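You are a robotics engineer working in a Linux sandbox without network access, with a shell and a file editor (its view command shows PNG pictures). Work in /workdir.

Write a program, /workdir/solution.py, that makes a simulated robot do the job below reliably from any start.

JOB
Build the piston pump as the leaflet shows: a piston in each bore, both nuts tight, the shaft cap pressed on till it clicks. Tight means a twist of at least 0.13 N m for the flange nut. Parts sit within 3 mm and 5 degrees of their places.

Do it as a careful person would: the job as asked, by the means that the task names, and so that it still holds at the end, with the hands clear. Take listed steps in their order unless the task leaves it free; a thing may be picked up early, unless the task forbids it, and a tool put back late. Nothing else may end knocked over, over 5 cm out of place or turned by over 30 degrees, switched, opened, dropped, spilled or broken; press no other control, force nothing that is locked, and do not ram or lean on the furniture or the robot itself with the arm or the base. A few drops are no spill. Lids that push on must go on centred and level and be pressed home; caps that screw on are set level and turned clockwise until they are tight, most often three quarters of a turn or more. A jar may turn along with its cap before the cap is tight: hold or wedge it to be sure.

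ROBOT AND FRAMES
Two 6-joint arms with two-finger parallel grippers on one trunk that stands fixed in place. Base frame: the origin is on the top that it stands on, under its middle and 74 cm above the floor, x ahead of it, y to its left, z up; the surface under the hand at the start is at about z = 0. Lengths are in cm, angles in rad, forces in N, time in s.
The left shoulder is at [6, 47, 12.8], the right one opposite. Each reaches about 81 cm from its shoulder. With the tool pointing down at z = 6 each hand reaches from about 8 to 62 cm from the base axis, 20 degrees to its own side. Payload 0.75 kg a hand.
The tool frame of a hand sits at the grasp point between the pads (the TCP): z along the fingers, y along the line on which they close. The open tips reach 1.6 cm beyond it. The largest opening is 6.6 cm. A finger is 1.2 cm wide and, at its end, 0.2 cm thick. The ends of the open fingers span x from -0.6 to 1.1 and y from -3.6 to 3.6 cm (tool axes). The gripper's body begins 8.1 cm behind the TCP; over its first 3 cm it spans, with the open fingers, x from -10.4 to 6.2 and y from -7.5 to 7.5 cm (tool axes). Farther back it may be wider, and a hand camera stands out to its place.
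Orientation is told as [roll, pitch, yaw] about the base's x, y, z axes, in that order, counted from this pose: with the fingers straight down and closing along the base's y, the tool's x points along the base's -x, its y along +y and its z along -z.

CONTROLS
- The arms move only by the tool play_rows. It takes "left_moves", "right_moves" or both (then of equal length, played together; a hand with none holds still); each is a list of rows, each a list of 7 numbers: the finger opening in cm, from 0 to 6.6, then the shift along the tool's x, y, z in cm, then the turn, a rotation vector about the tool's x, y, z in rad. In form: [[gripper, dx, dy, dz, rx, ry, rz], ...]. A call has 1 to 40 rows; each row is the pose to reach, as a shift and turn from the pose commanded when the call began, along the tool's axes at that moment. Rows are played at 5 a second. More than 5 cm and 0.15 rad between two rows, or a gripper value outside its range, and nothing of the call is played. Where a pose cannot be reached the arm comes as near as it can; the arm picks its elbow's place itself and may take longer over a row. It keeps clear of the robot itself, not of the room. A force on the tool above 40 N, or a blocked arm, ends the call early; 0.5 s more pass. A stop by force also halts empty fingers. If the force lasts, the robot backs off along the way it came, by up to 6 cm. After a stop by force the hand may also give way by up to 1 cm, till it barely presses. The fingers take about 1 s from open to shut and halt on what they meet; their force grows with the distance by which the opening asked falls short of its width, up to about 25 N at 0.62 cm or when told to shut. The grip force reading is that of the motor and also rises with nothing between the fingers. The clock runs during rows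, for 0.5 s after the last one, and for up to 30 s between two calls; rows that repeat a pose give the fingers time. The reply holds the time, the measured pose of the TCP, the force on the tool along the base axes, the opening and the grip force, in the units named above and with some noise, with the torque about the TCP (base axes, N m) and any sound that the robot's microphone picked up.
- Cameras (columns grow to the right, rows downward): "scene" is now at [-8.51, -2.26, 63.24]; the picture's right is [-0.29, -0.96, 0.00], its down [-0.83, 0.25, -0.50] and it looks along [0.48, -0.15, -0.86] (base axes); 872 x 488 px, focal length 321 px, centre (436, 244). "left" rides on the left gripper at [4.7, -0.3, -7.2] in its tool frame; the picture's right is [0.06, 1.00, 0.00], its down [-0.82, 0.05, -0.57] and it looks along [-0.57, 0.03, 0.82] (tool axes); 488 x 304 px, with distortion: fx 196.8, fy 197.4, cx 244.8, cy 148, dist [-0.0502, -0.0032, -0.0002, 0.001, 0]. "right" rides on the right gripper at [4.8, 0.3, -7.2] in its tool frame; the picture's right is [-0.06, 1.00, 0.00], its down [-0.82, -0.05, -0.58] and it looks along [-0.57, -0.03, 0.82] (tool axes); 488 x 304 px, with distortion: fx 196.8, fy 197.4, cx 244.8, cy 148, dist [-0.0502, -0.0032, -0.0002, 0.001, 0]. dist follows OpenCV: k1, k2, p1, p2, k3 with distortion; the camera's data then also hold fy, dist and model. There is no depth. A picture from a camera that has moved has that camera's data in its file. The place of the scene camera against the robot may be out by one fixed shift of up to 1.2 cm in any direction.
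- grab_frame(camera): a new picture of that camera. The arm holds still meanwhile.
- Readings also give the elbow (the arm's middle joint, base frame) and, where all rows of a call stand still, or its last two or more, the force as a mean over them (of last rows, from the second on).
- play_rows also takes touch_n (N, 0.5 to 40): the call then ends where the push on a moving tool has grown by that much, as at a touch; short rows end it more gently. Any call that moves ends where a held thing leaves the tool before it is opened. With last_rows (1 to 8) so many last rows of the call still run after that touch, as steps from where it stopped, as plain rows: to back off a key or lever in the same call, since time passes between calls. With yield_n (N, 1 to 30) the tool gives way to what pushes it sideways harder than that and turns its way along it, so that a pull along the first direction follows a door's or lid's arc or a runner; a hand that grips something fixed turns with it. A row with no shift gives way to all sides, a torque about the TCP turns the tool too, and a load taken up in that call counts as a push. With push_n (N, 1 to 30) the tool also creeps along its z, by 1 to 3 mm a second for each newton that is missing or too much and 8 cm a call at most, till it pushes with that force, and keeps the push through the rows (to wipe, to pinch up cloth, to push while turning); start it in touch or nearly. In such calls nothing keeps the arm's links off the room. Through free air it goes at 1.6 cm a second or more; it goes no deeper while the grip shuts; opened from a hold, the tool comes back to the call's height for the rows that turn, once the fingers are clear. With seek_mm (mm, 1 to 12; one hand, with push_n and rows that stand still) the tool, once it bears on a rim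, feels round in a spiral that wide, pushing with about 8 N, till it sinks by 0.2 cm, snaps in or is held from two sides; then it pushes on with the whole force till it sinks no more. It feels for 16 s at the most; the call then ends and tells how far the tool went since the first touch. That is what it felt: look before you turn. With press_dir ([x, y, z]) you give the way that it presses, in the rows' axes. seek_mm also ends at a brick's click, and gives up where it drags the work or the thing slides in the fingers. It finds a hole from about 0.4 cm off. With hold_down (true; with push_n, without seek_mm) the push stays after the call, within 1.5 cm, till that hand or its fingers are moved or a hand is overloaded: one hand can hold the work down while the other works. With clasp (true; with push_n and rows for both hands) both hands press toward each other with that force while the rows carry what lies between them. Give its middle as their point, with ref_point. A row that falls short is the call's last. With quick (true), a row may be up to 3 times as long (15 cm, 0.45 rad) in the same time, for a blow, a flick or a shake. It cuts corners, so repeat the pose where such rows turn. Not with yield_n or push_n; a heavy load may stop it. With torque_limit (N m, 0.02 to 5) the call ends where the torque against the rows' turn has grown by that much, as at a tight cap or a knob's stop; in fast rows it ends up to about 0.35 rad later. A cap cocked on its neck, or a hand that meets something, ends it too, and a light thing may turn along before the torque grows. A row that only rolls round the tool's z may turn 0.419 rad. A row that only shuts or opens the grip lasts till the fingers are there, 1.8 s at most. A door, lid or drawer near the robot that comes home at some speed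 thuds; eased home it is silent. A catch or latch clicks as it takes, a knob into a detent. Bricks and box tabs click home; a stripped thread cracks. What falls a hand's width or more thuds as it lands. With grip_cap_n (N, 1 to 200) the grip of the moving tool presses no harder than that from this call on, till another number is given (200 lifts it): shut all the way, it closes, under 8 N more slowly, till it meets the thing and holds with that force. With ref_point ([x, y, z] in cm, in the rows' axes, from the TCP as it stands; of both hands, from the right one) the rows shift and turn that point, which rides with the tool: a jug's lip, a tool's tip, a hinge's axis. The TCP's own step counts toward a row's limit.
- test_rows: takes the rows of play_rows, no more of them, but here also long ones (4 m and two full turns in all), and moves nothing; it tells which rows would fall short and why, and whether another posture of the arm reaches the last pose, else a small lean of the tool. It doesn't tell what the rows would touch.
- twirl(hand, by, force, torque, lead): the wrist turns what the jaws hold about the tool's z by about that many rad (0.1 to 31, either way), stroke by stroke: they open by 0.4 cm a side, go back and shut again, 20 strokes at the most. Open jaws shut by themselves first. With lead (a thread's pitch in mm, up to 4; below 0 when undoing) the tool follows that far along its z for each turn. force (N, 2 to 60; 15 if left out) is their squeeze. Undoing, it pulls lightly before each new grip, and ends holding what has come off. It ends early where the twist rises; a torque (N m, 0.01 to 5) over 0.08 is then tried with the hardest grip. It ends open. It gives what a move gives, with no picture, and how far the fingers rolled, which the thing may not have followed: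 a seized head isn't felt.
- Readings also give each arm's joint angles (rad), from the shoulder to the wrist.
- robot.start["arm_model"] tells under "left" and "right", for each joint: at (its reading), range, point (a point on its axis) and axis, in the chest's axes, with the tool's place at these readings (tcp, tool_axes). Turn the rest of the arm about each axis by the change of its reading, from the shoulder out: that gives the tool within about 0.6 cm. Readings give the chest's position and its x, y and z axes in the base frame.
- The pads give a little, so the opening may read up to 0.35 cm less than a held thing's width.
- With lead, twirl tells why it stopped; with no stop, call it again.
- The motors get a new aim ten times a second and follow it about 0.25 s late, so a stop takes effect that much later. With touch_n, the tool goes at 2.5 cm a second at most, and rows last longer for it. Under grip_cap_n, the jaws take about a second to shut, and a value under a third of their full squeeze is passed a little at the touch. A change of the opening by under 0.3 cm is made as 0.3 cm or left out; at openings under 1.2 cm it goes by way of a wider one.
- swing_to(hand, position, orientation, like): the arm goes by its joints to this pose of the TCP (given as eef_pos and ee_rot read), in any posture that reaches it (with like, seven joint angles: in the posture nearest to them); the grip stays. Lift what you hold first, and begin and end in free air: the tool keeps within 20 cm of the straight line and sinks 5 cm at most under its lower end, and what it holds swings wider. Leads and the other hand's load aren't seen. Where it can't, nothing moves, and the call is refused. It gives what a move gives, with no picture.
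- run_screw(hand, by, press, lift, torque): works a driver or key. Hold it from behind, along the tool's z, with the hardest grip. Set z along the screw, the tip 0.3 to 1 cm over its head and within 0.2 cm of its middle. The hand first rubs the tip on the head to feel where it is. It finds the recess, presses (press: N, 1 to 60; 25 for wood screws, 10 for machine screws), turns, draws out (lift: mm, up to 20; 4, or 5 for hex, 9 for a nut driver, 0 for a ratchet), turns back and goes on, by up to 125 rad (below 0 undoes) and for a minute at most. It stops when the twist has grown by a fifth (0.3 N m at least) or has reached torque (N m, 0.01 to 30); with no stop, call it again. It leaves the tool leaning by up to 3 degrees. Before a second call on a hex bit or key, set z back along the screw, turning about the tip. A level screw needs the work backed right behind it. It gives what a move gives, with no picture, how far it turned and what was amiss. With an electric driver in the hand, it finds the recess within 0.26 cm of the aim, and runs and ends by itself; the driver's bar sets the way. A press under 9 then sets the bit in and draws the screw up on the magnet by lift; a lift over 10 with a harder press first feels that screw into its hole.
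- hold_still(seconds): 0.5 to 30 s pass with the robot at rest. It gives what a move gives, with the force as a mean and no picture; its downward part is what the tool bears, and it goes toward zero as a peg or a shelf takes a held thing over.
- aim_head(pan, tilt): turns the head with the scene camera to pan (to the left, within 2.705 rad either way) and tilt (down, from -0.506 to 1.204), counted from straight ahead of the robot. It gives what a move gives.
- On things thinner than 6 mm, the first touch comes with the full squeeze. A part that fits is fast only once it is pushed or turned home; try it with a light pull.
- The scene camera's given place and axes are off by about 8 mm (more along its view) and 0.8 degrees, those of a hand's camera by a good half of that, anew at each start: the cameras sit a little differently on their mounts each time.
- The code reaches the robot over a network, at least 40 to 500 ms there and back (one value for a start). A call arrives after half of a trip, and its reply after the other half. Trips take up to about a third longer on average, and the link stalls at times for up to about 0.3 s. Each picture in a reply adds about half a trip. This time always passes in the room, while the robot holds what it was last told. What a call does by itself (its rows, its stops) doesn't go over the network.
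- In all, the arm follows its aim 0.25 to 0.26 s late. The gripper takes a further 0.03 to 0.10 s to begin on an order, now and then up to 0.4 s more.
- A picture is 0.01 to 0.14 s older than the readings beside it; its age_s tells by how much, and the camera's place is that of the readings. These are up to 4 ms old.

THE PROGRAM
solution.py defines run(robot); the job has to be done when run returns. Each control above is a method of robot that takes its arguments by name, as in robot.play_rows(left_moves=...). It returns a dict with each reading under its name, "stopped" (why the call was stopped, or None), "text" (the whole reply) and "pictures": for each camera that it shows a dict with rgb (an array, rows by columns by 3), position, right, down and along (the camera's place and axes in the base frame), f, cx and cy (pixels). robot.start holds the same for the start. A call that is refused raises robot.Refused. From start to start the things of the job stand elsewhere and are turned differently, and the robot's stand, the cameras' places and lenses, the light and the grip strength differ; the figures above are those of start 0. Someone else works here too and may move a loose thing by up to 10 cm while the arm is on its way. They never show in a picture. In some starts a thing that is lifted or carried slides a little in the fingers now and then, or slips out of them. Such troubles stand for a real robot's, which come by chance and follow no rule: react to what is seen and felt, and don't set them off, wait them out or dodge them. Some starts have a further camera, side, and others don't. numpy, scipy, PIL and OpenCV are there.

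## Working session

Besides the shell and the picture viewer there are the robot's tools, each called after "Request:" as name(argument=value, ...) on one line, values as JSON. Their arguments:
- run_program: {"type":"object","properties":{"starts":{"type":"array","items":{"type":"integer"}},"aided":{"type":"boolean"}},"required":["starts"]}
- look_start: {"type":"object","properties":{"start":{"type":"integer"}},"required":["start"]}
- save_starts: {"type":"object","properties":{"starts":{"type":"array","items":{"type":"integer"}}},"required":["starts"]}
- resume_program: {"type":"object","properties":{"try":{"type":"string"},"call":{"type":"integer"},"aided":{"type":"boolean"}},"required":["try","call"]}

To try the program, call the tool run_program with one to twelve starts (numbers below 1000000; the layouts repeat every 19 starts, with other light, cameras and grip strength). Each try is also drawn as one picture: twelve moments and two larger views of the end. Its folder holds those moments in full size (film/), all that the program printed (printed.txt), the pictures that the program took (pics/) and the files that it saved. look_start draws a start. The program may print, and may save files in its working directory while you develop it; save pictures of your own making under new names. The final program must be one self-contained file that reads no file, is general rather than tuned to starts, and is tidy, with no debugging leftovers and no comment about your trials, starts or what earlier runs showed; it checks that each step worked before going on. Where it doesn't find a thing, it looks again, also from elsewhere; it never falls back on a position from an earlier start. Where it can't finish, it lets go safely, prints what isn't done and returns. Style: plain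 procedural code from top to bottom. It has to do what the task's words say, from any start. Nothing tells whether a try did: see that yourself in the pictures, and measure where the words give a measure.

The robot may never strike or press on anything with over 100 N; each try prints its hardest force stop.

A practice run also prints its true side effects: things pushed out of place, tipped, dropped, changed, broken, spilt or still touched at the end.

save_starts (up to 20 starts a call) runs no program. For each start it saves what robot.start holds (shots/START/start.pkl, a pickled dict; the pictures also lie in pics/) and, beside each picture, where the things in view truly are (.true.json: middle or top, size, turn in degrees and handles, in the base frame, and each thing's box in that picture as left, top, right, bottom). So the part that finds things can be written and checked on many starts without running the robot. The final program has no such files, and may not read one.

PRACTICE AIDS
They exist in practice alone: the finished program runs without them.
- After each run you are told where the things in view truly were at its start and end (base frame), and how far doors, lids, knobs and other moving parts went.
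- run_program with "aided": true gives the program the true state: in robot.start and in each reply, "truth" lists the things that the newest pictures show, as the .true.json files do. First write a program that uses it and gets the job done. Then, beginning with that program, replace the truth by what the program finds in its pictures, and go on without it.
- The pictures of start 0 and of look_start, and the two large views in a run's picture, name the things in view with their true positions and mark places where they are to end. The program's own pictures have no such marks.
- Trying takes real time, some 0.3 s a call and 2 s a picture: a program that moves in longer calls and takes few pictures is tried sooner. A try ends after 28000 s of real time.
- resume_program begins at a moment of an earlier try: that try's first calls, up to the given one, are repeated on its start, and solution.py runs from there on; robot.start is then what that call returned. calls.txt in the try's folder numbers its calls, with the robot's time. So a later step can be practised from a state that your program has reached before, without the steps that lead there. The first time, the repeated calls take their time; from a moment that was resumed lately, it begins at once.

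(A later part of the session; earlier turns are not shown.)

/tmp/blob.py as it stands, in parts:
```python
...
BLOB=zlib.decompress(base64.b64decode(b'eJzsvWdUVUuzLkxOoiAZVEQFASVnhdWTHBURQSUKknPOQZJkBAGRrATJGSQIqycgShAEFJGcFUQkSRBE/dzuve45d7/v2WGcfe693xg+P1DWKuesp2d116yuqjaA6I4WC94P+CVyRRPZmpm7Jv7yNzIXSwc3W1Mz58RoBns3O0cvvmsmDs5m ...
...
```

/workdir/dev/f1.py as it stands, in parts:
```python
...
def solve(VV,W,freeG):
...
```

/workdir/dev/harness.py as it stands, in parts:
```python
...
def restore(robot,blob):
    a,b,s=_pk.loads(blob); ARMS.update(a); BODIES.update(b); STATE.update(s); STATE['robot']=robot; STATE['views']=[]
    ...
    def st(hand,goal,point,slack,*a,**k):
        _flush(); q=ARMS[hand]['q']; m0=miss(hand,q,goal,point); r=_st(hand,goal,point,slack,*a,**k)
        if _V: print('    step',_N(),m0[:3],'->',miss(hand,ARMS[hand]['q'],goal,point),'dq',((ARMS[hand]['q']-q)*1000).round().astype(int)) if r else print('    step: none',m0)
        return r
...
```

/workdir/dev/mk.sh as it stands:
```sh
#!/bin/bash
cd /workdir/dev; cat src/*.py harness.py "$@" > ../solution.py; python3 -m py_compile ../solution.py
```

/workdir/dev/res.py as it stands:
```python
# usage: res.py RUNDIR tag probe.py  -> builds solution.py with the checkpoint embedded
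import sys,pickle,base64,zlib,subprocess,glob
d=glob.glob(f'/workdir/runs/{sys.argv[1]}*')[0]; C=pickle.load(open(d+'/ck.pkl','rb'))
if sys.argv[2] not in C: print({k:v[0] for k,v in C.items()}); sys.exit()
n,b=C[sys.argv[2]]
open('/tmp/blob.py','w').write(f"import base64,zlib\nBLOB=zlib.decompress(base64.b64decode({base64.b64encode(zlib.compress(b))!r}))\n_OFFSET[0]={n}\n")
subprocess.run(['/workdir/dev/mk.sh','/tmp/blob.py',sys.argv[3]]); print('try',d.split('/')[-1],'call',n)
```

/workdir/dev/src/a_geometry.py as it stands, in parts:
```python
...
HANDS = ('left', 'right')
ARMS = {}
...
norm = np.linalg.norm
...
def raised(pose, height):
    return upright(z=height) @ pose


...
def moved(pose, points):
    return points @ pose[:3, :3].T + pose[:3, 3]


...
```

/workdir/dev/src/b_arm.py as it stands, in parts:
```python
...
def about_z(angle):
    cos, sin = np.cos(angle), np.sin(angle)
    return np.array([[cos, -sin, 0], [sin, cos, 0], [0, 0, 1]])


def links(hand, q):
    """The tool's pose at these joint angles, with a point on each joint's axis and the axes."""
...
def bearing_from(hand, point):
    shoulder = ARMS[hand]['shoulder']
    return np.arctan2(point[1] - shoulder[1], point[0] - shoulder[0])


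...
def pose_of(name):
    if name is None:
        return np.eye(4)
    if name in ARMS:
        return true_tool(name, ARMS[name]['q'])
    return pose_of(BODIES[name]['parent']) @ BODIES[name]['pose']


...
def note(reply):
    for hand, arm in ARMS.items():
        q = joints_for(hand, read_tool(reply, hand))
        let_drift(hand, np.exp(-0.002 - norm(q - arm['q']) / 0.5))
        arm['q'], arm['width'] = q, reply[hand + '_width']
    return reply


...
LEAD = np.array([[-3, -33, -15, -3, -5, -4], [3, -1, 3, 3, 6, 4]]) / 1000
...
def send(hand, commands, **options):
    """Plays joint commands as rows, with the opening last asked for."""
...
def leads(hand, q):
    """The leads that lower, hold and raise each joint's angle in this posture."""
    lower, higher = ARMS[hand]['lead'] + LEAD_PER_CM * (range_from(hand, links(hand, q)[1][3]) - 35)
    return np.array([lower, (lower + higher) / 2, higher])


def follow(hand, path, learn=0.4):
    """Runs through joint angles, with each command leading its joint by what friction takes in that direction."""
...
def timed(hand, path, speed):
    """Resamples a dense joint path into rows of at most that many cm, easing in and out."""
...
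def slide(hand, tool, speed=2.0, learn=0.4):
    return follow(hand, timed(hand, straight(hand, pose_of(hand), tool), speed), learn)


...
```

```bash
cd /workdir/dev; cat > p5.py <<'E'
def main(robot):
    restore(robot,BLOB); h='left'; a=ARMS[h]
    for k in HANDS: ARMS[k]['lead']=LEAD.copy()
    P=pose_of(h); slide(h,raised(P,5),1.0); slide(h,raised(P,2),1.0)
    pt=np.array([0.37,0,5.2]); rng=np.random.default_rng(1); Q=a['q'].copy()
    tip=lambda q: moved(links(h,q)[0],pt)
    def jac(q):
        T,o,ax=links(h,q); return np.cross(ax,tip(q)-o).T
    def need(goal):
        e=goal-tip(a['q']); d=np.zeros(6); d[[0,4]]=np.linalg.solve(jac(a['q'])[:2][:,[0,4]],e[:2]); return e,d
    def s1(goal,st):
        e,d=need(goal); d[np.abs(d)<0.0005]=0; follow(h,[a['q']+d],0)
    def s2(goal,st):
        e,d=need(goal); d[np.abs(d)*(50,0,0,0,25,0)<0.015]=0
        c=a['command'].copy(); L=c-a['q']; cen=np.array([0,0,0,0,0.001,0]); half=np.array([0.002,0,0,0,0.002,0])
        for j in (0,4):
            if d[j]>0: c[j]=a['q'][j]+max(L[j],cen[j]+half[j])+d[j]
            if d[j]<0: c[j]=a['q'][j]+min(L[j],cen[j]-half[j])+d[j]
        send(h,[c])
    def s4(goal,st):
        e,d=need(goal)
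        if 'c' not in st: st['c']=a['q']+d+leads(h,a['q'])[[2,1,1,1,2,1],range(6)]
        else: st['c']=st['c']+0.7*d
        c=st['c']; b=np.array([0.012,0,0,0,0.02,0]); send(h,[c-b,c-b/2,c])
    for nm,sv in (('s1',s1),('s2',s2),('s4',s4)):
      for mode in ('step','creep'):
        out=[]
        for tr in range(9):
            follow(h,timed(h,np.linspace(a['q'],Q-(0,0.03,0.01,0,0,0),3),0.8),0); follow(h,timed(h,np.linspace(a['q'],Q,3),0.8),0)
            goal=tip(Q)+np.r_[rng.normal(0,0.08,2),0]; st={}; hist=[]
            for n in range(10):
                e=goal-tip(a['q']); hist.append(norm(e[:2])*10)
                if norm(e[:2])<0.03: break
                sv(goal,st)
            p0=tip(a['q']); q0=a['q'].copy(); c=a['command'].copy(); L0=c-q0
            if mode=='step':
                c[1]=q0[1]+leads(h,q0)[2,1]+0.006; send(h,[c]); dd=[]
            else:
                note(robot.hold_still(seconds=4))
            p1=tip(a['q']); b=bearing_from(h,p0); loc=about_z(b).T@(p1-p0)*10
            print(nm,mode,'n',n,np.round(hist,1),'dz servo %.1f'%((p0-goal)[2]*10),'plunge',loc.round(2),'dq',((a['q']-q0)*1e3).round(0),'L',(L0*1e3).round(0))
E
python3 res.py 008 retainer p5.py
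```

```text
try 008_start0 call 166
```

Request:
resume_program(try="008_start0", call=166)

```text
start 0: the program ran to its end; ended at 1035 s after 514 calls; force stops 0; side effects: none; picture: runs/015_start0/film.png
truly, at the start (base frame, cm): valve plate middle [43.1, 32.2, 2.7], turned -99.0 degrees; cylinder barrel middle [9.4, -13.6, 2.5], turned -91.0 degrees; guide collar middle [19.4, -20.8, 1.9], turned -91.0 degrees; retainer plate middle [41.8, 23.8, 2.6], turned -99.0 degrees; piston middle [5.6, 26.7, 3.6], turned -106.0 degrees; piston middle [4.5, 22.9, 3.6], turned -106.0 degrees; piston middle [3.4, 19.0, 3.6], turned -106.0 degrees; piston middle [2.3, 15.2, 3.6], turned -106.0 degrees; piston middle [8.9, 23.7, 3.6], turned -106.0 degrees; piston middle [7.8, 19.9, 3.6], turned -106.0 degrees; piston middle [6.7, 16.0, 3.6], turned -106.0 degrees; drive shaft middle [19.2, -31.8, 6.6], turned -91.0 degrees; thrust plate middle [40.5, 15.4, 2.7], turned -99.0 degrees; shaft bearing middle [19.1, -26.3, 1.8], turned -91.0 degrees; pump housing middle [31.3, -31.8, 4.9], turned -99.0 degrees; flange nut middle [14.6, -20.7, 1.9], turned -91.0 degrees
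truly, at the end (base frame, cm): valve plate middle [23.5, 0.0, 4.3], turned -88.0 degrees; cylinder barrel middle [23.5, 0.0, 7.1], turned -89.0 degrees; guide collar middle [23.5, 0.0, 9.3], turned -89.0 degrees; retainer plate middle [23.5, 0.0, 9.8], turned -141.0 degrees; piston middle [5.6, 26.7, 3.6], turned -106.0 degrees; piston middle [4.5, 22.9, 3.6], turned -106.0 degrees; piston middle [3.4, 19.0, 3.6], turned -106.0 degrees; piston middle [2.3, 15.2, 3.6], turned -106.0 degrees; piston middle [8.9, 23.7, 3.6], turned -106.0 degrees; piston middle [7.8, 19.9, 3.6], turned -106.0 degrees; piston middle [6.7, 16.0, 3.6], turned -106.0 degrees; drive shaft middle [19.2, -31.8, 6.6], turned -91.0 degrees; thrust plate middle [40.5, 15.4, 2.7], turned -99.0 degrees; shaft bearing middle [19.1, -26.3, 1.8], turned -91.0 degrees; pump housing middle [31.3, -31.8, 4.9], turned -99.0 degrees; flange nut middle [14.6, -20.7, 1.9], turned -91.0 degrees
3  0.34 -0.8 ] dq [ 1. -1.  4. -0. -5.  1.] L [  3. -26.  -9.  -0.   2.   2.]
s4 step n 9 [2.5 1.3 1.4 0.3 1.4 0.8 1.9 1.4 0.6 0.9] dz servo -5.1 plunge [-2.89  0.11 -2.17] dq [ 1.  5. -2. -2. 13.  1.] L [  2. -25. -14.   0.  11.  -1.]
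s4 step n 9 [1.3 0.8 3.9 1.9 0.5 1.7 1.1 1.4 0.9 1.1] dz servo -3.1 plunge [-1.98  0.54 -0.38] dq [ 1.  1. -1.  0.  9.  1.] L [  3. -23. -14.   0.  11.  -2.]
s4 step n 6 [0.8 1.9 1.3 0.7 1.1 1.  0.3] dz servo -2.3 plunge [-0.97  0.56  0.01] dq [ 1.  2. -4.  0.  8.  0.] L [  2. -24. -16.   2.  13.  -2.]
s4 step n 3 [2.5 0.6 1.8 0.2] dz servo -4.5 plunge [-0.95  0.67  0.01] dq [ 2.  1. -3. -2.  6.  0.] L [  2. -27. -17.   0.  13.  -1.]
s4 step n 9 [0.8 1.2 0.7 1.3 0.4 1.  0.6 1.3 1.  0.1] dz servo -2.2 plunge [-0.44  0.55 -0.2 ] dq [1. 0. 0. 0. 2. 1.] L [  3. -25. -13.   0.   8.  -2.]
s4 step n 3 [0.4 2.  0.8 0.2] dz servo -4.0 plunge [-0.56  0.36  0.01] dq [ 1.  1. -1.  0.  4.  1.] L [  2. -26. -14.   2.  11.  -3.]
s4 step n 3 [1.  2.2 1.1 0.3] dz servo -2.0 plunge [ 0.48  0.08 -0.41] dq [ 1. -0.  1. -2. -3.  1.] L [  3. -27. -10.   1.   2.   0.]
s4 creep n 9 [1.  0.9 1.6 1.4 1.6 1.1 2.1 0.4 2.1 2. ] dz servo -0.9 plunge [-0.18  0.38  0.5 ] dq [ 1. -1. -0. -0.  1.  1.] L [  4. -26.  -8.   0.   4.   2.]
s4 creep n 9 [1.  1.  1.8 0.6 0.3 0.6 0.8 0.8 0.3 0.7] dz servo -0.3 plunge [-0.57  0.59 -0.39] dq [ 0. -0.  2.  2.  0.  0.] L [  4. -23. -11.   0.  10.  -1.]
s4 creep n 9 [2.8 1.8 1.2 0.7 0.7 1.3 1.2 2.  1.1 2. ] dz servo -2.8 plunge [-0.37  0.45  0.4 ] dq [ 1. -2.  1.  0.  0. -1.] L [  1. -24. -13.   2.   7.  -3.]
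s4 creep n 9 [0.6 1.2 1.3 0.7 1.4 0.6 1.1 1.  0.6 2.1] dz servo -3.6 plunge [0.11 0.63 1.3 ] dq [ 1. -2. -1. -0.  1.  1.] L [  3. -25. -15.   0.   8.  -1.]
s4 creep n 9 [1.8 0.7 1.5 1.3 1.3 0.6 1.5 0.6 1.2 2.1] dz servo -1.1 plunge [0.24 0.37 1.  ] dq [ 1. -1. -1. -0.  0.  1.] L [  0. -24. -11.   0.   5.  -1.]
s4 creep n 9 [1.5 2.2 0.6 1.1 1.3 0.8 2.4 0.8 1.4 1.3] dz servo -1.5 plunge [-0.22  0.18  0.5 ] dq [ 1. -1. -0. -2.  1.  0.] L [  1. -23. -14.   1.   9.  -3.]
s4 creep n 9 [0.5 1.5 1.4 0.7 1.1 0.7 0.4 1.  1.3 0.6] dz servo -0.5 plunge [0.52 0.28 1.  ] dq [ 1.  0. -3. -0.  1.  2.] L [  1. -24. -11.   2.   2.  -1.]
s4 creep n 5 [1.1 0.3 1.9 0.5 1.2 0.2] dz servo -2.3 plunge [-0.76  0.55  0.  ] dq [ 1. -1.  2.  0.  1. -1.] L [  5. -26. -11.  -1.  10.  -1.]
s4 creep n 9 [1.9 1.3 0.8 1.8 1.4 2.  1.1 1.5 1.7 0.3] dz servo -3.8 plunge [-0.02  0.85  0.8 ] dq [ 2. -0. -2. -0.  3.  2.] L [  2. -25. -15.   1.   9.  -1.]
```

```bash
cd /workdir; cat runs/015*/printed.txt | cut -c1-190
```

```text
s1 step n 8 [1.2 1.8 0.5 1.  1.8 0.7 2.  0.4 0.3] dz servo -2.0 plunge [-2.46  0.21 -2.46] dq [0. 5. 0. 0. 9. 0.] L [ -0. -26.  -7.   1.   9.  -0.]
s1 step n 7 [1.1 1.4 1.6 0.8 0.6 0.4 0.4 0.2] dz servo -2.5 plunge [ 0.26 -1.67 -3.  ] dq [-2.  5.  2. -3. -4.  1.] L [ -2. -27.  -5.  -2.  -0.   2.]
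s1 step n 9 [2.1 1.5 0.9 1.4 0.3 1.  1.2 0.8 0.7 0.5] dz servo -1.1 plunge [-2.24  0.19 -2.77] dq [ 1.  6. -1. -1.  9.  1.] L [  0. -26.  -7.  -0.   8.   0.]
s1 step n 2 [0.3 2.5 0.2] dz servo -1.9 plunge [ 2.25  0.53 -0.72] dq [  1.  -0.   3.  -0. -12.   2.] L [  3. -27.  -5.   0.  -7.   1.]
s1 step n 9 [1.7 1.3 0.9 1.5 0.7 0.9 0.6 0.4 0.3 0.3] dz servo -3.9 plunge [ 1.24  0.07 -0.91] dq [ 0. -0.  3. -0. -8.  1.] L [ -0. -26.  -6.   0.  -0.  -0.]
s1 step n 2 [0.6 2.2 0.2] dz servo -1.1 plunge [ 2.32 -0.12 -1.81] dq [ -1.   2.   2.   1. -11.  -1.] L [ -1. -27.  -4.   1.  -9.  -1.]
s1 step n 6 [0.8 1.7 0.5 2.1 0.4 1.8 0.3] dz servo -5.6 plunge [-2.93 -0.01 -4.56] dq [ 1.  7.  3. -2.  8.  1.] L [ -0. -26.  -9.  -0.  10.  -0.]
s1 step n 5 [0.8 1.7 1.  0.7 0.7 0.2] dz servo -2.7 plunge [-0.72 -0.65 -1.39] dq [-0.  1.  3. -2.  0.  5.] L [ -3. -28.  -3.  -0.   5.   1.]
s1 step n 0 [0.1] dz servo -0.9 plunge [-0.2  -0.72 -1.29] dq [-1.  2.  0.  0.  0. -1.] L [-4. -0. -8. -1.  8. -3.]
s1 creep n 3 [1.7 2.1 0.3 0.2] dz servo -2.1 plunge [-0.62  0.2   0.1 ] dq [ 0. -2.  2.  0.  0. -2.] L [ -0. -26.  -7.   0.   9.  -0.]
s1 creep n 4 [0.4 1.5 0.6 2.2 0.1] dz servo -2.9 plunge [-1.09  0.26  0.31] dq [-0. -0. -0.  1.  5.  0.] L [ -1. -25.  -8.   2.  10.  -1.]
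s1 creep n 6 [0.5 2.3 1.2 0.3 0.9 1.4 0.2] dz servo -3.0 plunge [-0.39  0.1  -0.3 ] dq [0. 1. 0. 0. 1. 0.] L [ -1. -27.  -4.   2.   7.   0.]
s1 creep n 9 [5.6 0.9 0.7 2.2 1.  1.8 0.7 2.1 0.5 0.2] dz servo -7.5 plunge [ 0.17 -0.44  0.5 ] dq [-1. -2.  1. -0. -1.  1.] L [ -3. -28.  -1.  -0.  -4.  -0.]
s1 creep n 2 [0.5 2.4 0.2] dz servo -1.6 plunge [-1.39  0.33  0.3 ] dq [ 2. -3.  3. -2.  2. -0.] L [  2. -26.  -6.  -1.   8.   2.]
s1 creep n 9 [0.9 1.6 0.7 1.9 0.3 1.  1.9 0.6 2.  0.2] dz servo -4.8 plunge [-0.34  0.23  0.2 ] dq [ 0. -2.  2. -0. -0.  0.] L [ -1. -28.  -3.   2.   5.  -1.]
s1 creep n 9 [2.  1.  1.6 0.6 2.9 1.  0.4 1.8 0.3 1. ] dz servo -6.6 plunge [0.28 0.03 0.4 ] dq [ 0.  0. -1. -0.  0.  1.] L [ -1. -26.  -5.   0.  -3.  -1.]
s1 creep n 9 [1.9 0.8 2.2 0.5 0.4 0.5 2.2 0.7 0.9 2. ] dz servo -3.5 plunge [-0.45  0.23  0.3 ] dq [ 0.  0. -1.  0.  3.  1.] L [  1. -24.  -8.  -0.   9.   0.]
s1 creep n 5 [1.2 1.  0.3 1.  0.3 0.2] dz servo -0.8 plunge [-0.61 -0.18  0.01] dq [-1. -1.  1.  1.  2.  1.] L [  0. -26.  -6.  -0.   8.   0.]
s2 step n 4 [1.5 0.7 0.7 1.3 0.3] dz servo -5.4 plunge [-0.97  1.21 -1.68] dq [0. 1. 4. 4. 0. 0.] L [ 0. -9. -9.  2.  9. -3.]
s2 step n 9 [0.4 0.5 1.  1.  0.6 0.4 0.4 0.6 0.4 0.4] dz servo -5.0 plunge [ 1.79 -0.32 -0.81] dq [-1.  1.  1. -0. -8. -1.] L [ -3. -12.  -2.   1.  -7.  -4.]
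s2 step n 5 [1.8 0.3 1.  0.4 0.4 0.2] dz servo -4.5 plunge [-1.85  0.29 -4.86] dq [0. 9. 1. 0. 5. 0.] L [ -2. -10.  -4.   2.   2.  -2.]
s2 step n 9 [1.8 0.9 0.9 0.6 1.  1.7 1.7 0.6 0.7 0.9] dz servo -5.8 plunge [-2.26 -0.11 -3.76] dq [-0.  8. -1.  0.  9. -1.] L [ -3. -10.  -9.   2.   6.  -2.]
s2 step n 3 [0.6 0.7 0.5 0.2] dz servo -5.7 plunge [ 2.07 -0.53 -0.52] dq [ -1.  -1.   3.   1. -11.  -2.] L [ -4. -12.  -5.   1.  -5.  -1.]
s2 step n 5 [1.5 1.1 0.7 1.  0.7 0.2] dz servo -5.6 plunge [-2.79 -0.1  -1.26] dq [-0.  3. -1.  0. 12. -0.] L [ -2.  -7. -12.   2.  12.  -3.]
s2 step n 9 [0.6 0.4 0.8 1.1 1.1 1.3 1.4 0.3 0.7 0.9] dz servo -5.4 plunge [-0.28 -0.81 -2.19] dq [-2.  3.  2.  0. -1. -1.] L [-3. -9. -9.  2. -3.  0.]
s2 step n 2 [1.1 1.1 0.2] dz servo -5.7 plunge [ 1.39 -0.12 -0.21] dq [-0.  3. -4. -0. -2. -0.] L [  3.  -8. -12.  -0.  -3.   0.]
s2 step n 9 [1.1 1.1 1.  1.  0.8 0.8 0.8 1.6 0.7 0.4] dz servo -6.8 plunge [ 0.36  0.12 -0.11] dq [ 0. -1.  1. -0. -3.  0.] L [  3. -10. -11.   0.   4.   1.]
s2 creep n 9 [1.2 1.  0.6 0.8 0.7 0.7 0.7 0.7 1.5 0.7] dz servo -7.6 plunge [-0.49 -0.5  -0.8 ] dq [-1.  0.  2.  0. -1. -1.] L [ -3. -10. -15.  -0.  10.  -1.]
s2 creep n 9 [1.1 0.8 0.7 0.6 0.4 1.4 1.1 0.6 0.7 0.8] dz servo -8.1 plunge [-0.19 -0.25 -0.3 ] dq [-0. -1.  2.  0. -2. -1.] L [ -3. -11. -13.   0.   9.   1.]
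s2 creep n 1 [1.6 0.2] dz servo -3.8 plunge [ 0.53 -0.29 -0.8 ] dq [-1.  2. -1.  0. -1. -1.] L [ -2.  -4. -11.   2.  -4.  -3.]
s2 creep n 3 [1.  0.9 0.4 0.2] dz servo -3.0 plunge [ 1.93  0.82 -0.62] dq [ 2.  1.  1. -0. -9.  1.] L [ 3. -5. -6.  0. -7. -0.]
s2 creep n 9 [1.7 0.8 0.9 0.4 0.3 0.6 1.2 1.2 0.6 0.4] dz servo -5.9 plunge [-1.21 -1.05 -0.49] dq [-2.  1. -1.  0.  5.  0.] L [ -2.  -7. -14.  -1.  11.   2.]
s2 creep n 7 [1.2 1.  0.6 0.6 0.4 3.7 1.  0.2] dz servo -5.5 plunge [ 0.66 -0.02 -0.5 ] dq [ 1.  3. -4. -2.  1. -1.] L [  2.  -8. -11.  -1.  -3.  -0.]
s2 creep n 0 [0.3] dz servo -1.4 plunge [-0.91 -0.35 -2.18] dq [-1.  6. -3.  0.  6.  1.] L [ -1.   1. -12.  -3.   7.  -1.]
s2 creep n 1 [1.1 0.3] dz servo -2.6 plunge [ 0.   0.  -0.6] dq [ 0. -0.  2. -0. -2.  2.] L [-2. -4. -8.  1. -2. -0.]
s2 creep n 9 [1.2 1.3 0.8 1.3 0.9 0.6 0.6 0.5 0.5 0.3] dz servo -6.1 plunge [-0.6   0.39 -1.1 ] dq [ 1. -0.  4.  0. -2.  1.] L [  3.  -9. -10.  -1.   7.  -1.]
s4 step n 0 [0.2] dz servo 0.2 plunge [-0.2   0.04 -0.5 ] dq [ 0.  1. -1.  0.  1.  0.] L [-1. -1. -3.  2. -2. -1.]
s4 step n 5 [0.7 1.7 0.8 0.4 1.9 0.3] dz servo -2.5 plunge [ 0.33  0.34 -0.8 ] dq [ 1. -1.  4. -0. -5.  1.] L [  3. -26.  -9.  -0.   2.   2.]
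s4 step n 9 [2.5 1.3 1.4 0.3 1.4 0.8 1.9 1.4 0.6 0.9] dz servo -5.1 plunge [-2.89  0.11 -2.17] dq [ 1.  5. -2. -2. 13.  1.] L [  2. -25. -14.   0.  11.  -1.]
s4 step n 9 [1.3 0.8 3.9 1.9 0.5 1.7 1.1 1.4 0.9 1.1] dz servo -3.1 plunge [-1.98  0.54 -0.38] dq [ 1.  1. -1.  0.  9.  1.] L [  3. -23. -14.   0.  11.  -2.]
s4 step n 6 [0.8 1.9 1.3 0.7 1.1 1.  0.3] dz servo -2.3 plunge [-0.97  0.56  0.01] dq [ 1.  2. -4.  0.  8.  0.] L [  2. -24. -16.   2.  13.  -2.]
s4 step n 3 [2.5 0.6 1.8 0.2] dz servo -4.5 plunge [-0.95  0.67  0.01] dq [ 2.  1. -3. -2.  6.  0.] L [  2. -27. -17.   0.  13.  -1.]
s4 step n 9 [0.8 1.2 0.7 1.3 0.4 1.  0.6 1.3 1.  0.1] dz servo -2.2 plunge [-0.44  0.55 -0.2 ] dq [1. 0. 0. 0. 2. 1.] L [  3. -25. -13.   0.   8.  -2.]
s4 step n 3 [0.4 2.  0.8 0.2] dz servo -4.0 plunge [-0.56  0.36  0.01] dq [ 1.  1. -1.  0.  4.  1.] L [  2. -26. -14.   2.  11.  -3.]
s4 step n 3 [1.  2.2 1.1 0.3] dz servo -2.0 plunge [ 0.48  0.08 -0.41] dq [ 1. -0.  1. -2. -3.  1.] L [  3. -27. -10.   1.   2.   0.]
s4 creep n 9 [1.  0.9 1.6 1.4 1.6 1.1 2.1 0.4 2.1 2. ] dz servo -0.9 plunge [-0.18  0.38  0.5 ] dq [ 1. -1. -0. -0.  1.  1.] L [  4. -26.  -8.   0.   4.   2.]
s4 creep n 9 [1.  1.  1.8 0.6 0.3 0.6 0.8 0.8 0.3 0.7] dz servo -0.3 plunge [-0.57  0.59 -0.39] dq [ 0. -0.  2.  2.  0.  0.] L [  4. -23. -11.   0.  10.  -1.]
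s4 creep n 9 [2.8 1.8 1.2 0.7 0.7 1.3 1.2 2.  1.1 2. ] dz servo -2.8 plunge [-0.37  0.45  0.4 ] dq [ 1. -2.  1.  0.  0. -1.] L [  1. -24. -13.   2.   7.  -3.]
s4 creep n 9 [0.6 1.2 1.3 0.7 1.4 0.6 1.1 1.  0.6 2.1] dz servo -3.6 plunge [0.11 0.63 1.3 ] dq [ 1. -2. -1. -0.  1.  1.] L [  3. -25. -15.   0.   8.  -1.]
s4 creep n 9 [1.8 0.7 1.5 1.3 1.3 0.6 1.5 0.6 1.2 2.1] dz servo -1.1 plunge [0.24 0.37 1.  ] dq [ 1. -1. -1. -0.  0.  1.] L [  0. -24. -11.   0.   5.  -1.]
s4 creep n 9 [1.5 2.2 0.6 1.1 1.3 0.8 2.4 0.8 1.4 1.3] dz servo -1.5 plunge [-0.22  0.18  0.5 ] dq [ 1. -1. -0. -2.  1.  0.] L [  1. -23. -14.   1.   9.  -3.]
s4 creep n 9 [0.5 1.5 1.4 0.7 1.1 0.7 0.4 1.  1.3 0.6] dz servo -0.5 plunge [0.52 0.28 1.  ] dq [ 1.  0. -3. -0.  1.  2.] L [  1. -24. -11.   2.   2.  -1.]
s4 creep n 5 [1.1 0.3 1.9 0.5 1.2 0.2] dz servo -2.3 plunge [-0.76  0.55  0.  ] dq [ 1. -1.  2.  0.  1. -1.] L [  5. -26. -11.  -1.  10.  -1.]
s4 creep n 9 [1.9 1.3 0.8 1.8 1.4 2.  1.1 1.5 1.7 0.3] dz servo -3.8 plunge [-0.02  0.85  0.8 ] dq [ 2. -0. -2. -0.  3.  2.] L [  2. -25. -15.   1.   9.  -1.]
```

```bash
cd /workdir/dev; cat > p6.py <<'E'
def main(robot):
    restore(robot,BLOB); h='left'; a=ARMS[h]
    for k in HANDS: ARMS[k]['lead']=LEAD.copy()
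    P=pose_of(h); slide(h,raised(P,5),1.0); slide(h,raised(P,2),1.0)
    Q=a['q'].copy(); c0=Q+leads(h,Q)[1]; E=np.eye(6)
    def row(x): return ' '.join('%5.1f'%v for v in x)
    for j,st,n in ((5,4,10),(0,1,9),(4,2,10)):
        send(h,[c0-E[j]*0.08,c0]); c=c0.copy(); out=[]
        for d in [0]+[1]*n+[-1]*n:
            c=c+E[j]*d*st*1e-3; send(h,[c]); out.append(np.r_[(c-c0)[j],a['q']-Q]*1e3)
        print('joint',j); [print(row(x)) for x in np.array(out).T]
    for w in (0.1,):
      for j,st,n in ((0,1,6),(4,2,8),(2,3,8)):
        send(h,[c0-E[j]*0.08,c0]); c=c0.copy(); out=[]
        for d in [0]+[1]*n+[-1]*n:
            c=c+E[j]*d*st*1e-3; send(h,[c+w*E[5],c,c+w*E[5],c]); out.append(np.r_[(c-c0)[j],a['q']-Q]*1e3)
        print('wiggle joint',j); [print(row(x)) for x in np.array(out).T]
E
python3 res.py 008 retainer p6.py
```

```text
try 008_start0 call 166
```

Request:
resume_program(try="008_start0", call=166)

```text
start 0: the program ran to its end; ended at 398 s after 116 calls; force stops 0; side effects: none; picture: runs/016_start0/film.png
truly, at the start (base frame, cm): valve plate middle [43.1, 32.2, 2.7], turned -99.0 degrees; cylinder barrel middle [9.4, -13.6, 2.5], turned -91.0 degrees; guide collar middle [19.4, -20.8, 1.9], turned -91.0 degrees; retainer plate middle [41.8, 23.8, 2.6], turned -99.0 degrees; piston middle [5.6, 26.7, 3.6], turned -106.0 degrees; piston middle [4.5, 22.9, 3.6], turned -106.0 degrees; piston middle [3.4, 19.0, 3.6], turned -106.0 degrees; piston middle [2.3, 15.2, 3.6], turned -106.0 degrees; piston middle [8.9, 23.7, 3.6], turned -106.0 degrees; piston middle [7.8, 19.9, 3.6], turned -106.0 degrees; piston middle [6.7, 16.0, 3.6], turned -106.0 degrees; drive shaft middle [19.2, -31.8, 6.6], turned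 -91.0 degrees; thrust plate middle [40.5, 15.4, 2.7], turned -99.0 degrees; shaft bearing middle [19.1, -26.3, 1.8], turned -91.0 degrees; pump housing middle [31.3, -31.8, 4.9], turned -99.0 degrees; flange nut middle [14.6, -20.7, 1.9], turned -91.0 degrees
truly, at the end (base frame, cm): valve plate middle [23.5, 0.0, 4.3], turned -88.0 degrees; cylinder barrel middle [23.5, 0.0, 7.1], turned -89.0 degrees; guide collar middle [23.5, 0.0, 9.3], turned -89.0 degrees; retainer plate middle [23.5, 0.0, 9.8], turned -141.0 degrees; piston middle [5.6, 26.7, 3.6], turned -106.0 degrees; piston middle [4.5, 22.9, 3.6], turned -106.0 degrees; piston middle [3.4, 19.0, 3.6], turned -106.0 degrees; piston middle [2.3, 15.2, 3.6], turned -106.0 degrees; piston middle [8.9, 23.7, 3.6], turned -106.0 degrees; piston middle [7.8, 19.9, 3.6], turned -106.0 degrees; piston middle [6.7, 16.0, 3.6], turned -106.0 degrees; drive shaft middle [19.2, -31.8, 6.6], turned -91.0 degrees; thrust plate middle [40.5, 15.4, 2.7], turned -99.0 degrees; shaft bearing middle [19.1, -26.3, 1.8], turned -91.0 degrees; pump housing middle [31.3, -31.8, 4.9], turned -99.0 degrees; flange nut middle [14.6, -20.7, 1.9], turned -91.0 degrees
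   6.0   7.8   7.4   6.8   6.9   4.9   3.5   3.8   3.8   1.7   4.8   3.5   4.5   2.6   0.2   2.2   0.0
  0.8  -0.2  -0.2  -0.1  -0.0   0.1   1.1   1.1   0.3   0.3   0.3   0.2   0.2   0.2   0.2   0.2   0.2   0.2   0.1  -0.9  -0.9
 -7.1  -6.2  -7.6  -5.5  -3.5   0.5   3.0   3.5  13.9  15.3  16.2  14.5  14.5  15.5  12.3  13.0  11.2  11.2  10.3   7.7   7.8
 -1.6  -1.4  -1.5  -1.8  -1.7  -1.9  -1.7  -1.5  -1.1  -1.0  -1.0  -0.8  -0.8  -0.7  -0.8  -0.7  -1.0  -1.0  -0.9  -0.6  -0.5
wiggle joint 0
  0.0   1.0   2.0   3.0   4.0   5.0   6.0   5.0   4.0   3.0   2.0   1.0   0.0
 -1.9  -0.5   0.9   2.6   3.0   3.1   4.7   4.7   5.0   3.0   3.3   2.6   0.7
 -5.5  -5.7  -5.7  -6.0  -7.0  -6.9  -6.2  -6.2  -7.3  -6.5  -7.2  -7.6  -7.6
  2.0   1.8   2.8   3.6   4.5   0.8  -0.8  -0.2   3.1   2.7   3.7   4.3   5.0
  0.6   0.6  -0.3  -2.3  -2.2  -0.4   0.7  -0.5  -1.3  -2.3  -1.4  -1.4   1.6
 -0.8  -3.4  -4.3  -2.7  -1.6   1.9   1.7  -3.7  -5.0  -1.3  -5.6  -1.9  -6.7
  9.1   8.4   5.7   7.5   3.0   9.2   7.8   7.6   4.8   5.0   5.1   9.6   6.5
wiggle joint 4
  0.0   2.0   4.0   6.0   8.0  10.0  12.0  14.0  16.0  14.0  12.0  10.0   8.0   6.0   4.0   2.0   0.0
  1.4   1.4   1.3   0.9   0.6   0.2   0.0   0.1   0.2  -0.4   0.0   0.5   0.1  -0.1  -0.2   0.6  -0.9
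 -8.4  -7.0  -6.8  -7.8  -6.7  -8.2  -6.8  -6.3  -7.2  -7.0  -8.0  -8.7  -7.1  -6.9  -8.9  -6.8  -7.4
  6.6   3.1   3.0   5.5   3.9   6.5   3.4   2.9   5.6   5.2   7.1   7.5   3.3   3.8   7.0   2.3   3.7
 -2.4  -2.2  -0.3  -0.3  -0.1   0.0   1.9  -0.0  -0.9   2.0  -0.0  -2.0  -0.1   0.8  -1.3  -1.3  -0.3
 -4.4   1.7  -1.3  -2.0   2.6   8.6   6.1   8.2  11.5   6.7   7.7  10.0   5.6   1.9  -2.4   0.4  -4.4
  8.3   6.5   5.2   7.9   4.7   6.5   7.2   5.4   3.6   2.8   7.2   7.8   5.3   7.0   6.8   7.6   4.0
wiggle joint 2
  0.0   3.0   6.0   9.0  12.0  15.0  18.0  21.0  24.0  21.0  18.0  15.0  12.0   9.0   6.0   3.0   0.0
 -0.3  -0.2   0.0  -0.5  -0.1   0.1  -0.0   0.0   0.5   0.4  -0.1  -0.1  -0.5   0.0   0.3  -0.0  -0.5
 -7.0  -9.0  -6.8  -7.6  -8.9  -7.8  -7.9  -8.4  -6.6  -8.2  -8.1  -6.7  -6.3  -6.7  -6.3  -7.2  -6.9
  1.5   5.3   7.6  12.2  16.9  17.4  18.6  21.0  25.3  28.1  26.5  21.8  15.9  15.6  10.1   7.4   7.2
 -1.2  -2.3   2.8   1.8   0.9   0.9   0.1   0.1   1.2  -1.9   2.2   2.2   2.1   0.1  -1.0  -1.1  -0.2
  2.3  -2.4  -3.1  -6.9  -3.4  -4.9   1.1  -0.8  -3.0  -8.1  -2.7   0.6   2.2  -0.0   2.9   2.6  -4.4
  4.7   5.7   6.9   6.3   8.8   9.0   7.0   7.0   9.4  10.2   6.8   5.9   6.6   5.0   8.4   6.1   5.4
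```

```bash
cd /workdir; cat runs/016*/printed.txt | cut -c1-190
```

```text
joint 5
  0.0   4.0   8.0  12.0  16.0  20.0  24.0  28.0  32.0  36.0  40.0  36.0  32.0  28.0  24.0  20.0  16.0  12.0   8.0   4.0   0.0
  0.8   0.7   0.9   0.7   0.8   1.0   1.0   1.0   1.1   0.3   0.4   0.8   0.8   1.6   1.5   1.4   1.4   1.3   1.3   1.1   0.6
 -1.9  -1.6  -2.3  -2.1  -2.2  -2.2  -1.9  -1.9  -2.0  -2.2  -2.4  -3.0  -3.0  -3.6  -3.2  -3.1  -4.7  -4.5  -4.5  -4.5  -2.8
  5.1   4.3   4.9   3.9   3.7   3.7   2.9   2.5   2.4   2.8   2.4   2.1   2.1   2.8   1.4   1.2   3.7   3.4   3.4   3.3   1.5
 -1.9  -2.1  -2.1  -2.2  -2.3  -2.5  -2.6  -2.6  -2.7  -0.8  -1.1  -1.1  -1.1  -3.0  -3.0  -2.9  -2.8  -2.5  -2.5  -2.4  -0.1
 -2.1  -1.7  -2.6  -2.0  -1.8  -1.9  -1.5  -1.2  -1.1  -1.5  -1.1  -1.2  -1.2  -2.1  -1.1  -0.8  -3.5  -3.2  -3.2  -4.1   1.3
 -2.3   2.7   2.9   7.7  10.7  17.0  22.0  22.0  27.1  31.3  39.4  39.8  39.8  34.5  34.5  28.4  22.3  15.2  15.2  10.0   2.7
joint 0
  0.0   1.0   2.0   3.0   4.0   5.0   6.0   7.0   8.0   9.0   8.0   7.0   6.0   5.0   4.0   3.0   2.0   1.0   0.0
 -1.4  -1.2  -0.4   0.5   1.6   2.8   3.0   4.4   5.6   6.6   6.5   6.7   6.2   6.2   6.2   4.9   4.1   3.9   2.8
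 -4.4  -4.3  -5.9  -3.7  -3.9  -5.3  -5.1  -5.1  -6.5  -6.2  -5.3  -5.2  -5.6  -5.2  -5.2  -5.2  -4.0  -3.7  -5.0
  6.2   5.3   7.8   3.0   2.6   5.6   4.7   3.3   5.0   4.2   2.7   1.8   2.3   1.2   1.2   1.3  -1.2  -1.7   0.2
 -0.0  -0.0  -0.1  -0.1  -0.1  -0.1  -0.1  -1.1  -1.2  -1.2  -1.2  -1.2  -0.2  -0.2  -0.2  -0.2  -0.2  -0.2  -0.1
 -1.8  -1.0  -3.9  -1.3  -0.8  -2.4  -1.6  -2.3  -2.6  -2.1  -1.5  -0.7  -1.8  -1.1  -1.1  -1.1   0.1   0.3  -0.2
  0.5   0.7   1.5   0.5   1.6   1.7   2.0   1.3   2.6   3.6   3.5   3.7   3.2   3.1   3.1   1.9   2.1   1.9   0.8
joint 4
  0.0   2.0   4.0   6.0   8.0  10.0  12.0  14.0  16.0  18.0  20.0  18.0  16.0  14.0  12.0  10.0   8.0   6.0   4.0   2.0   0.0
  0.7   0.8   0.7   0.4   0.4   0.1   0.2   0.4   0.5   0.6   0.5  -0.3  -0.3  -0.2  -0.2  -0.1   0.7   0.6   0.8   1.2   1.3
 -4.6  -4.8  -5.8  -4.5  -6.4  -5.2  -5.4  -5.3  -6.8  -6.2  -5.7  -6.3  -6.3  -5.3  -7.1  -6.5  -7.7  -6.7  -5.5  -6.9  -5.8
 -0.3   0.1   2.5   3.0   6.0   7.8   7.4   6.8   6.9   4.9   3.5   3.8   3.8   1.7   4.8   3.5   4.5   2.6   0.2   2.2   0.0
  0.8  -0.2  -0.2  -0.1  -0.0   0.1   1.1   1.1   0.3   0.3   0.3   0.2   0.2   0.2   0.2   0.2   0.2   0.2   0.1  -0.9  -0.9
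 -7.1  -6.2  -7.6  -5.5  -3.5   0.5   3.0   3.5  13.9  15.3  16.2  14.5  14.5  15.5  12.3  13.0  11.2  11.2  10.3   7.7   7.8
 -1.6  -1.4  -1.5  -1.8  -1.7  -1.9  -1.7  -1.5  -1.1  -1.0  -1.0  -0.8  -0.8  -0.7  -0.8  -0.7  -1.0  -1.0  -0.9  -0.6  -0.5
wiggle joint 0
  0.0   1.0   2.0   3.0   4.0   5.0   6.0   5.0   4.0   3.0   2.0   1.0   0.0
 -1.9  -0.5   0.9   2.6   3.0   3.1   4.7   4.7   5.0   3.0   3.3   2.6   0.7
 -5.5  -5.7  -5.7  -6.0  -7.0  -6.9  -6.2  -6.2  -7.3  -6.5  -7.2  -7.6  -7.6
  2.0   1.8   2.8   3.6   4.5   0.8  -0.8  -0.2   3.1   2.7   3.7   4.3   5.0
  0.6   0.6  -0.3  -2.3  -2.2  -0.4   0.7  -0.5  -1.3  -2.3  -1.4  -1.4   1.6
 -0.8  -3.4  -4.3  -2.7  -1.6   1.9   1.7  -3.7  -5.0  -1.3  -5.6  -1.9  -6.7
  9.1   8.4   5.7   7.5   3.0   9.2   7.8   7.6   4.8   5.0   5.1   9.6   6.5
wiggle joint 4
  0.0   2.0   4.0   6.0   8.0  10.0  12.0  14.0  16.0  14.0  12.0  10.0   8.0   6.0   4.0   2.0   0.0
  1.4   1.4   1.3   0.9   0.6   0.2   0.0   0.1   0.2  -0.4   0.0   0.5   0.1  -0.1  -0.2   0.6  -0.9
 -8.4  -7.0  -6.8  -7.8  -6.7  -8.2  -6.8  -6.3  -7.2  -7.0  -8.0  -8.7  -7.1  -6.9  -8.9  -6.8  -7.4
  6.6   3.1   3.0   5.5   3.9   6.5   3.4   2.9   5.6   5.2   7.1   7.5   3.3   3.8   7.0   2.3   3.7
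 -2.4  -2.2  -0.3  -0.3  -0.1   0.0   1.9  -0.0  -0.9   2.0  -0.0  -2.0  -0.1   0.8  -1.3  -1.3  -0.3
 -4.4   1.7  -1.3  -2.0   2.6   8.6   6.1   8.2  11.5   6.7   7.7  10.0   5.6   1.9  -2.4   0.4  -4.4
  8.3   6.5   5.2   7.9   4.7   6.5   7.2   5.4   3.6   2.8   7.2   7.8   5.3   7.0   6.8   7.6   4.0
wiggle joint 2
  0.0   3.0   6.0   9.0  12.0  15.0  18.0  21.0  24.0  21.0  18.0  15.0  12.0   9.0   6.0   3.0   0.0
 -0.3  -0.2   0.0  -0.5  -0.1   0.1  -0.0   0.0   0.5   0.4  -0.1  -0.1  -0.5   0.0   0.3  -0.0  -0.5
 -7.0  -9.0  -6.8  -7.6  -8.9  -7.8  -7.9  -8.4  -6.6  -8.2  -8.1  -6.7  -6.3  -6.7  -6.3  -7.2  -6.9
  1.5   5.3   7.6  12.2  16.9  17.4  18.6  21.0  25.3  28.1  26.5  21.8  15.9  15.6  10.1   7.4   7.2
 -1.2  -2.3   2.8   1.8   0.9   0.9   0.1   0.1   1.2  -1.9   2.2   2.2   2.1   0.1  -1.0  -1.1  -0.2
  2.3  -2.4  -3.1  -6.9  -3.4  -4.9   1.1  -0.8  -3.0  -8.1  -2.7   0.6   2.2  -0.0   2.9   2.6  -4.4
  4.7   5.7   6.9   6.3   8.8   9.0   7.0   7.0   9.4  10.2   6.8   5.9   6.6   5.0   8.4   6.1   5.4
```

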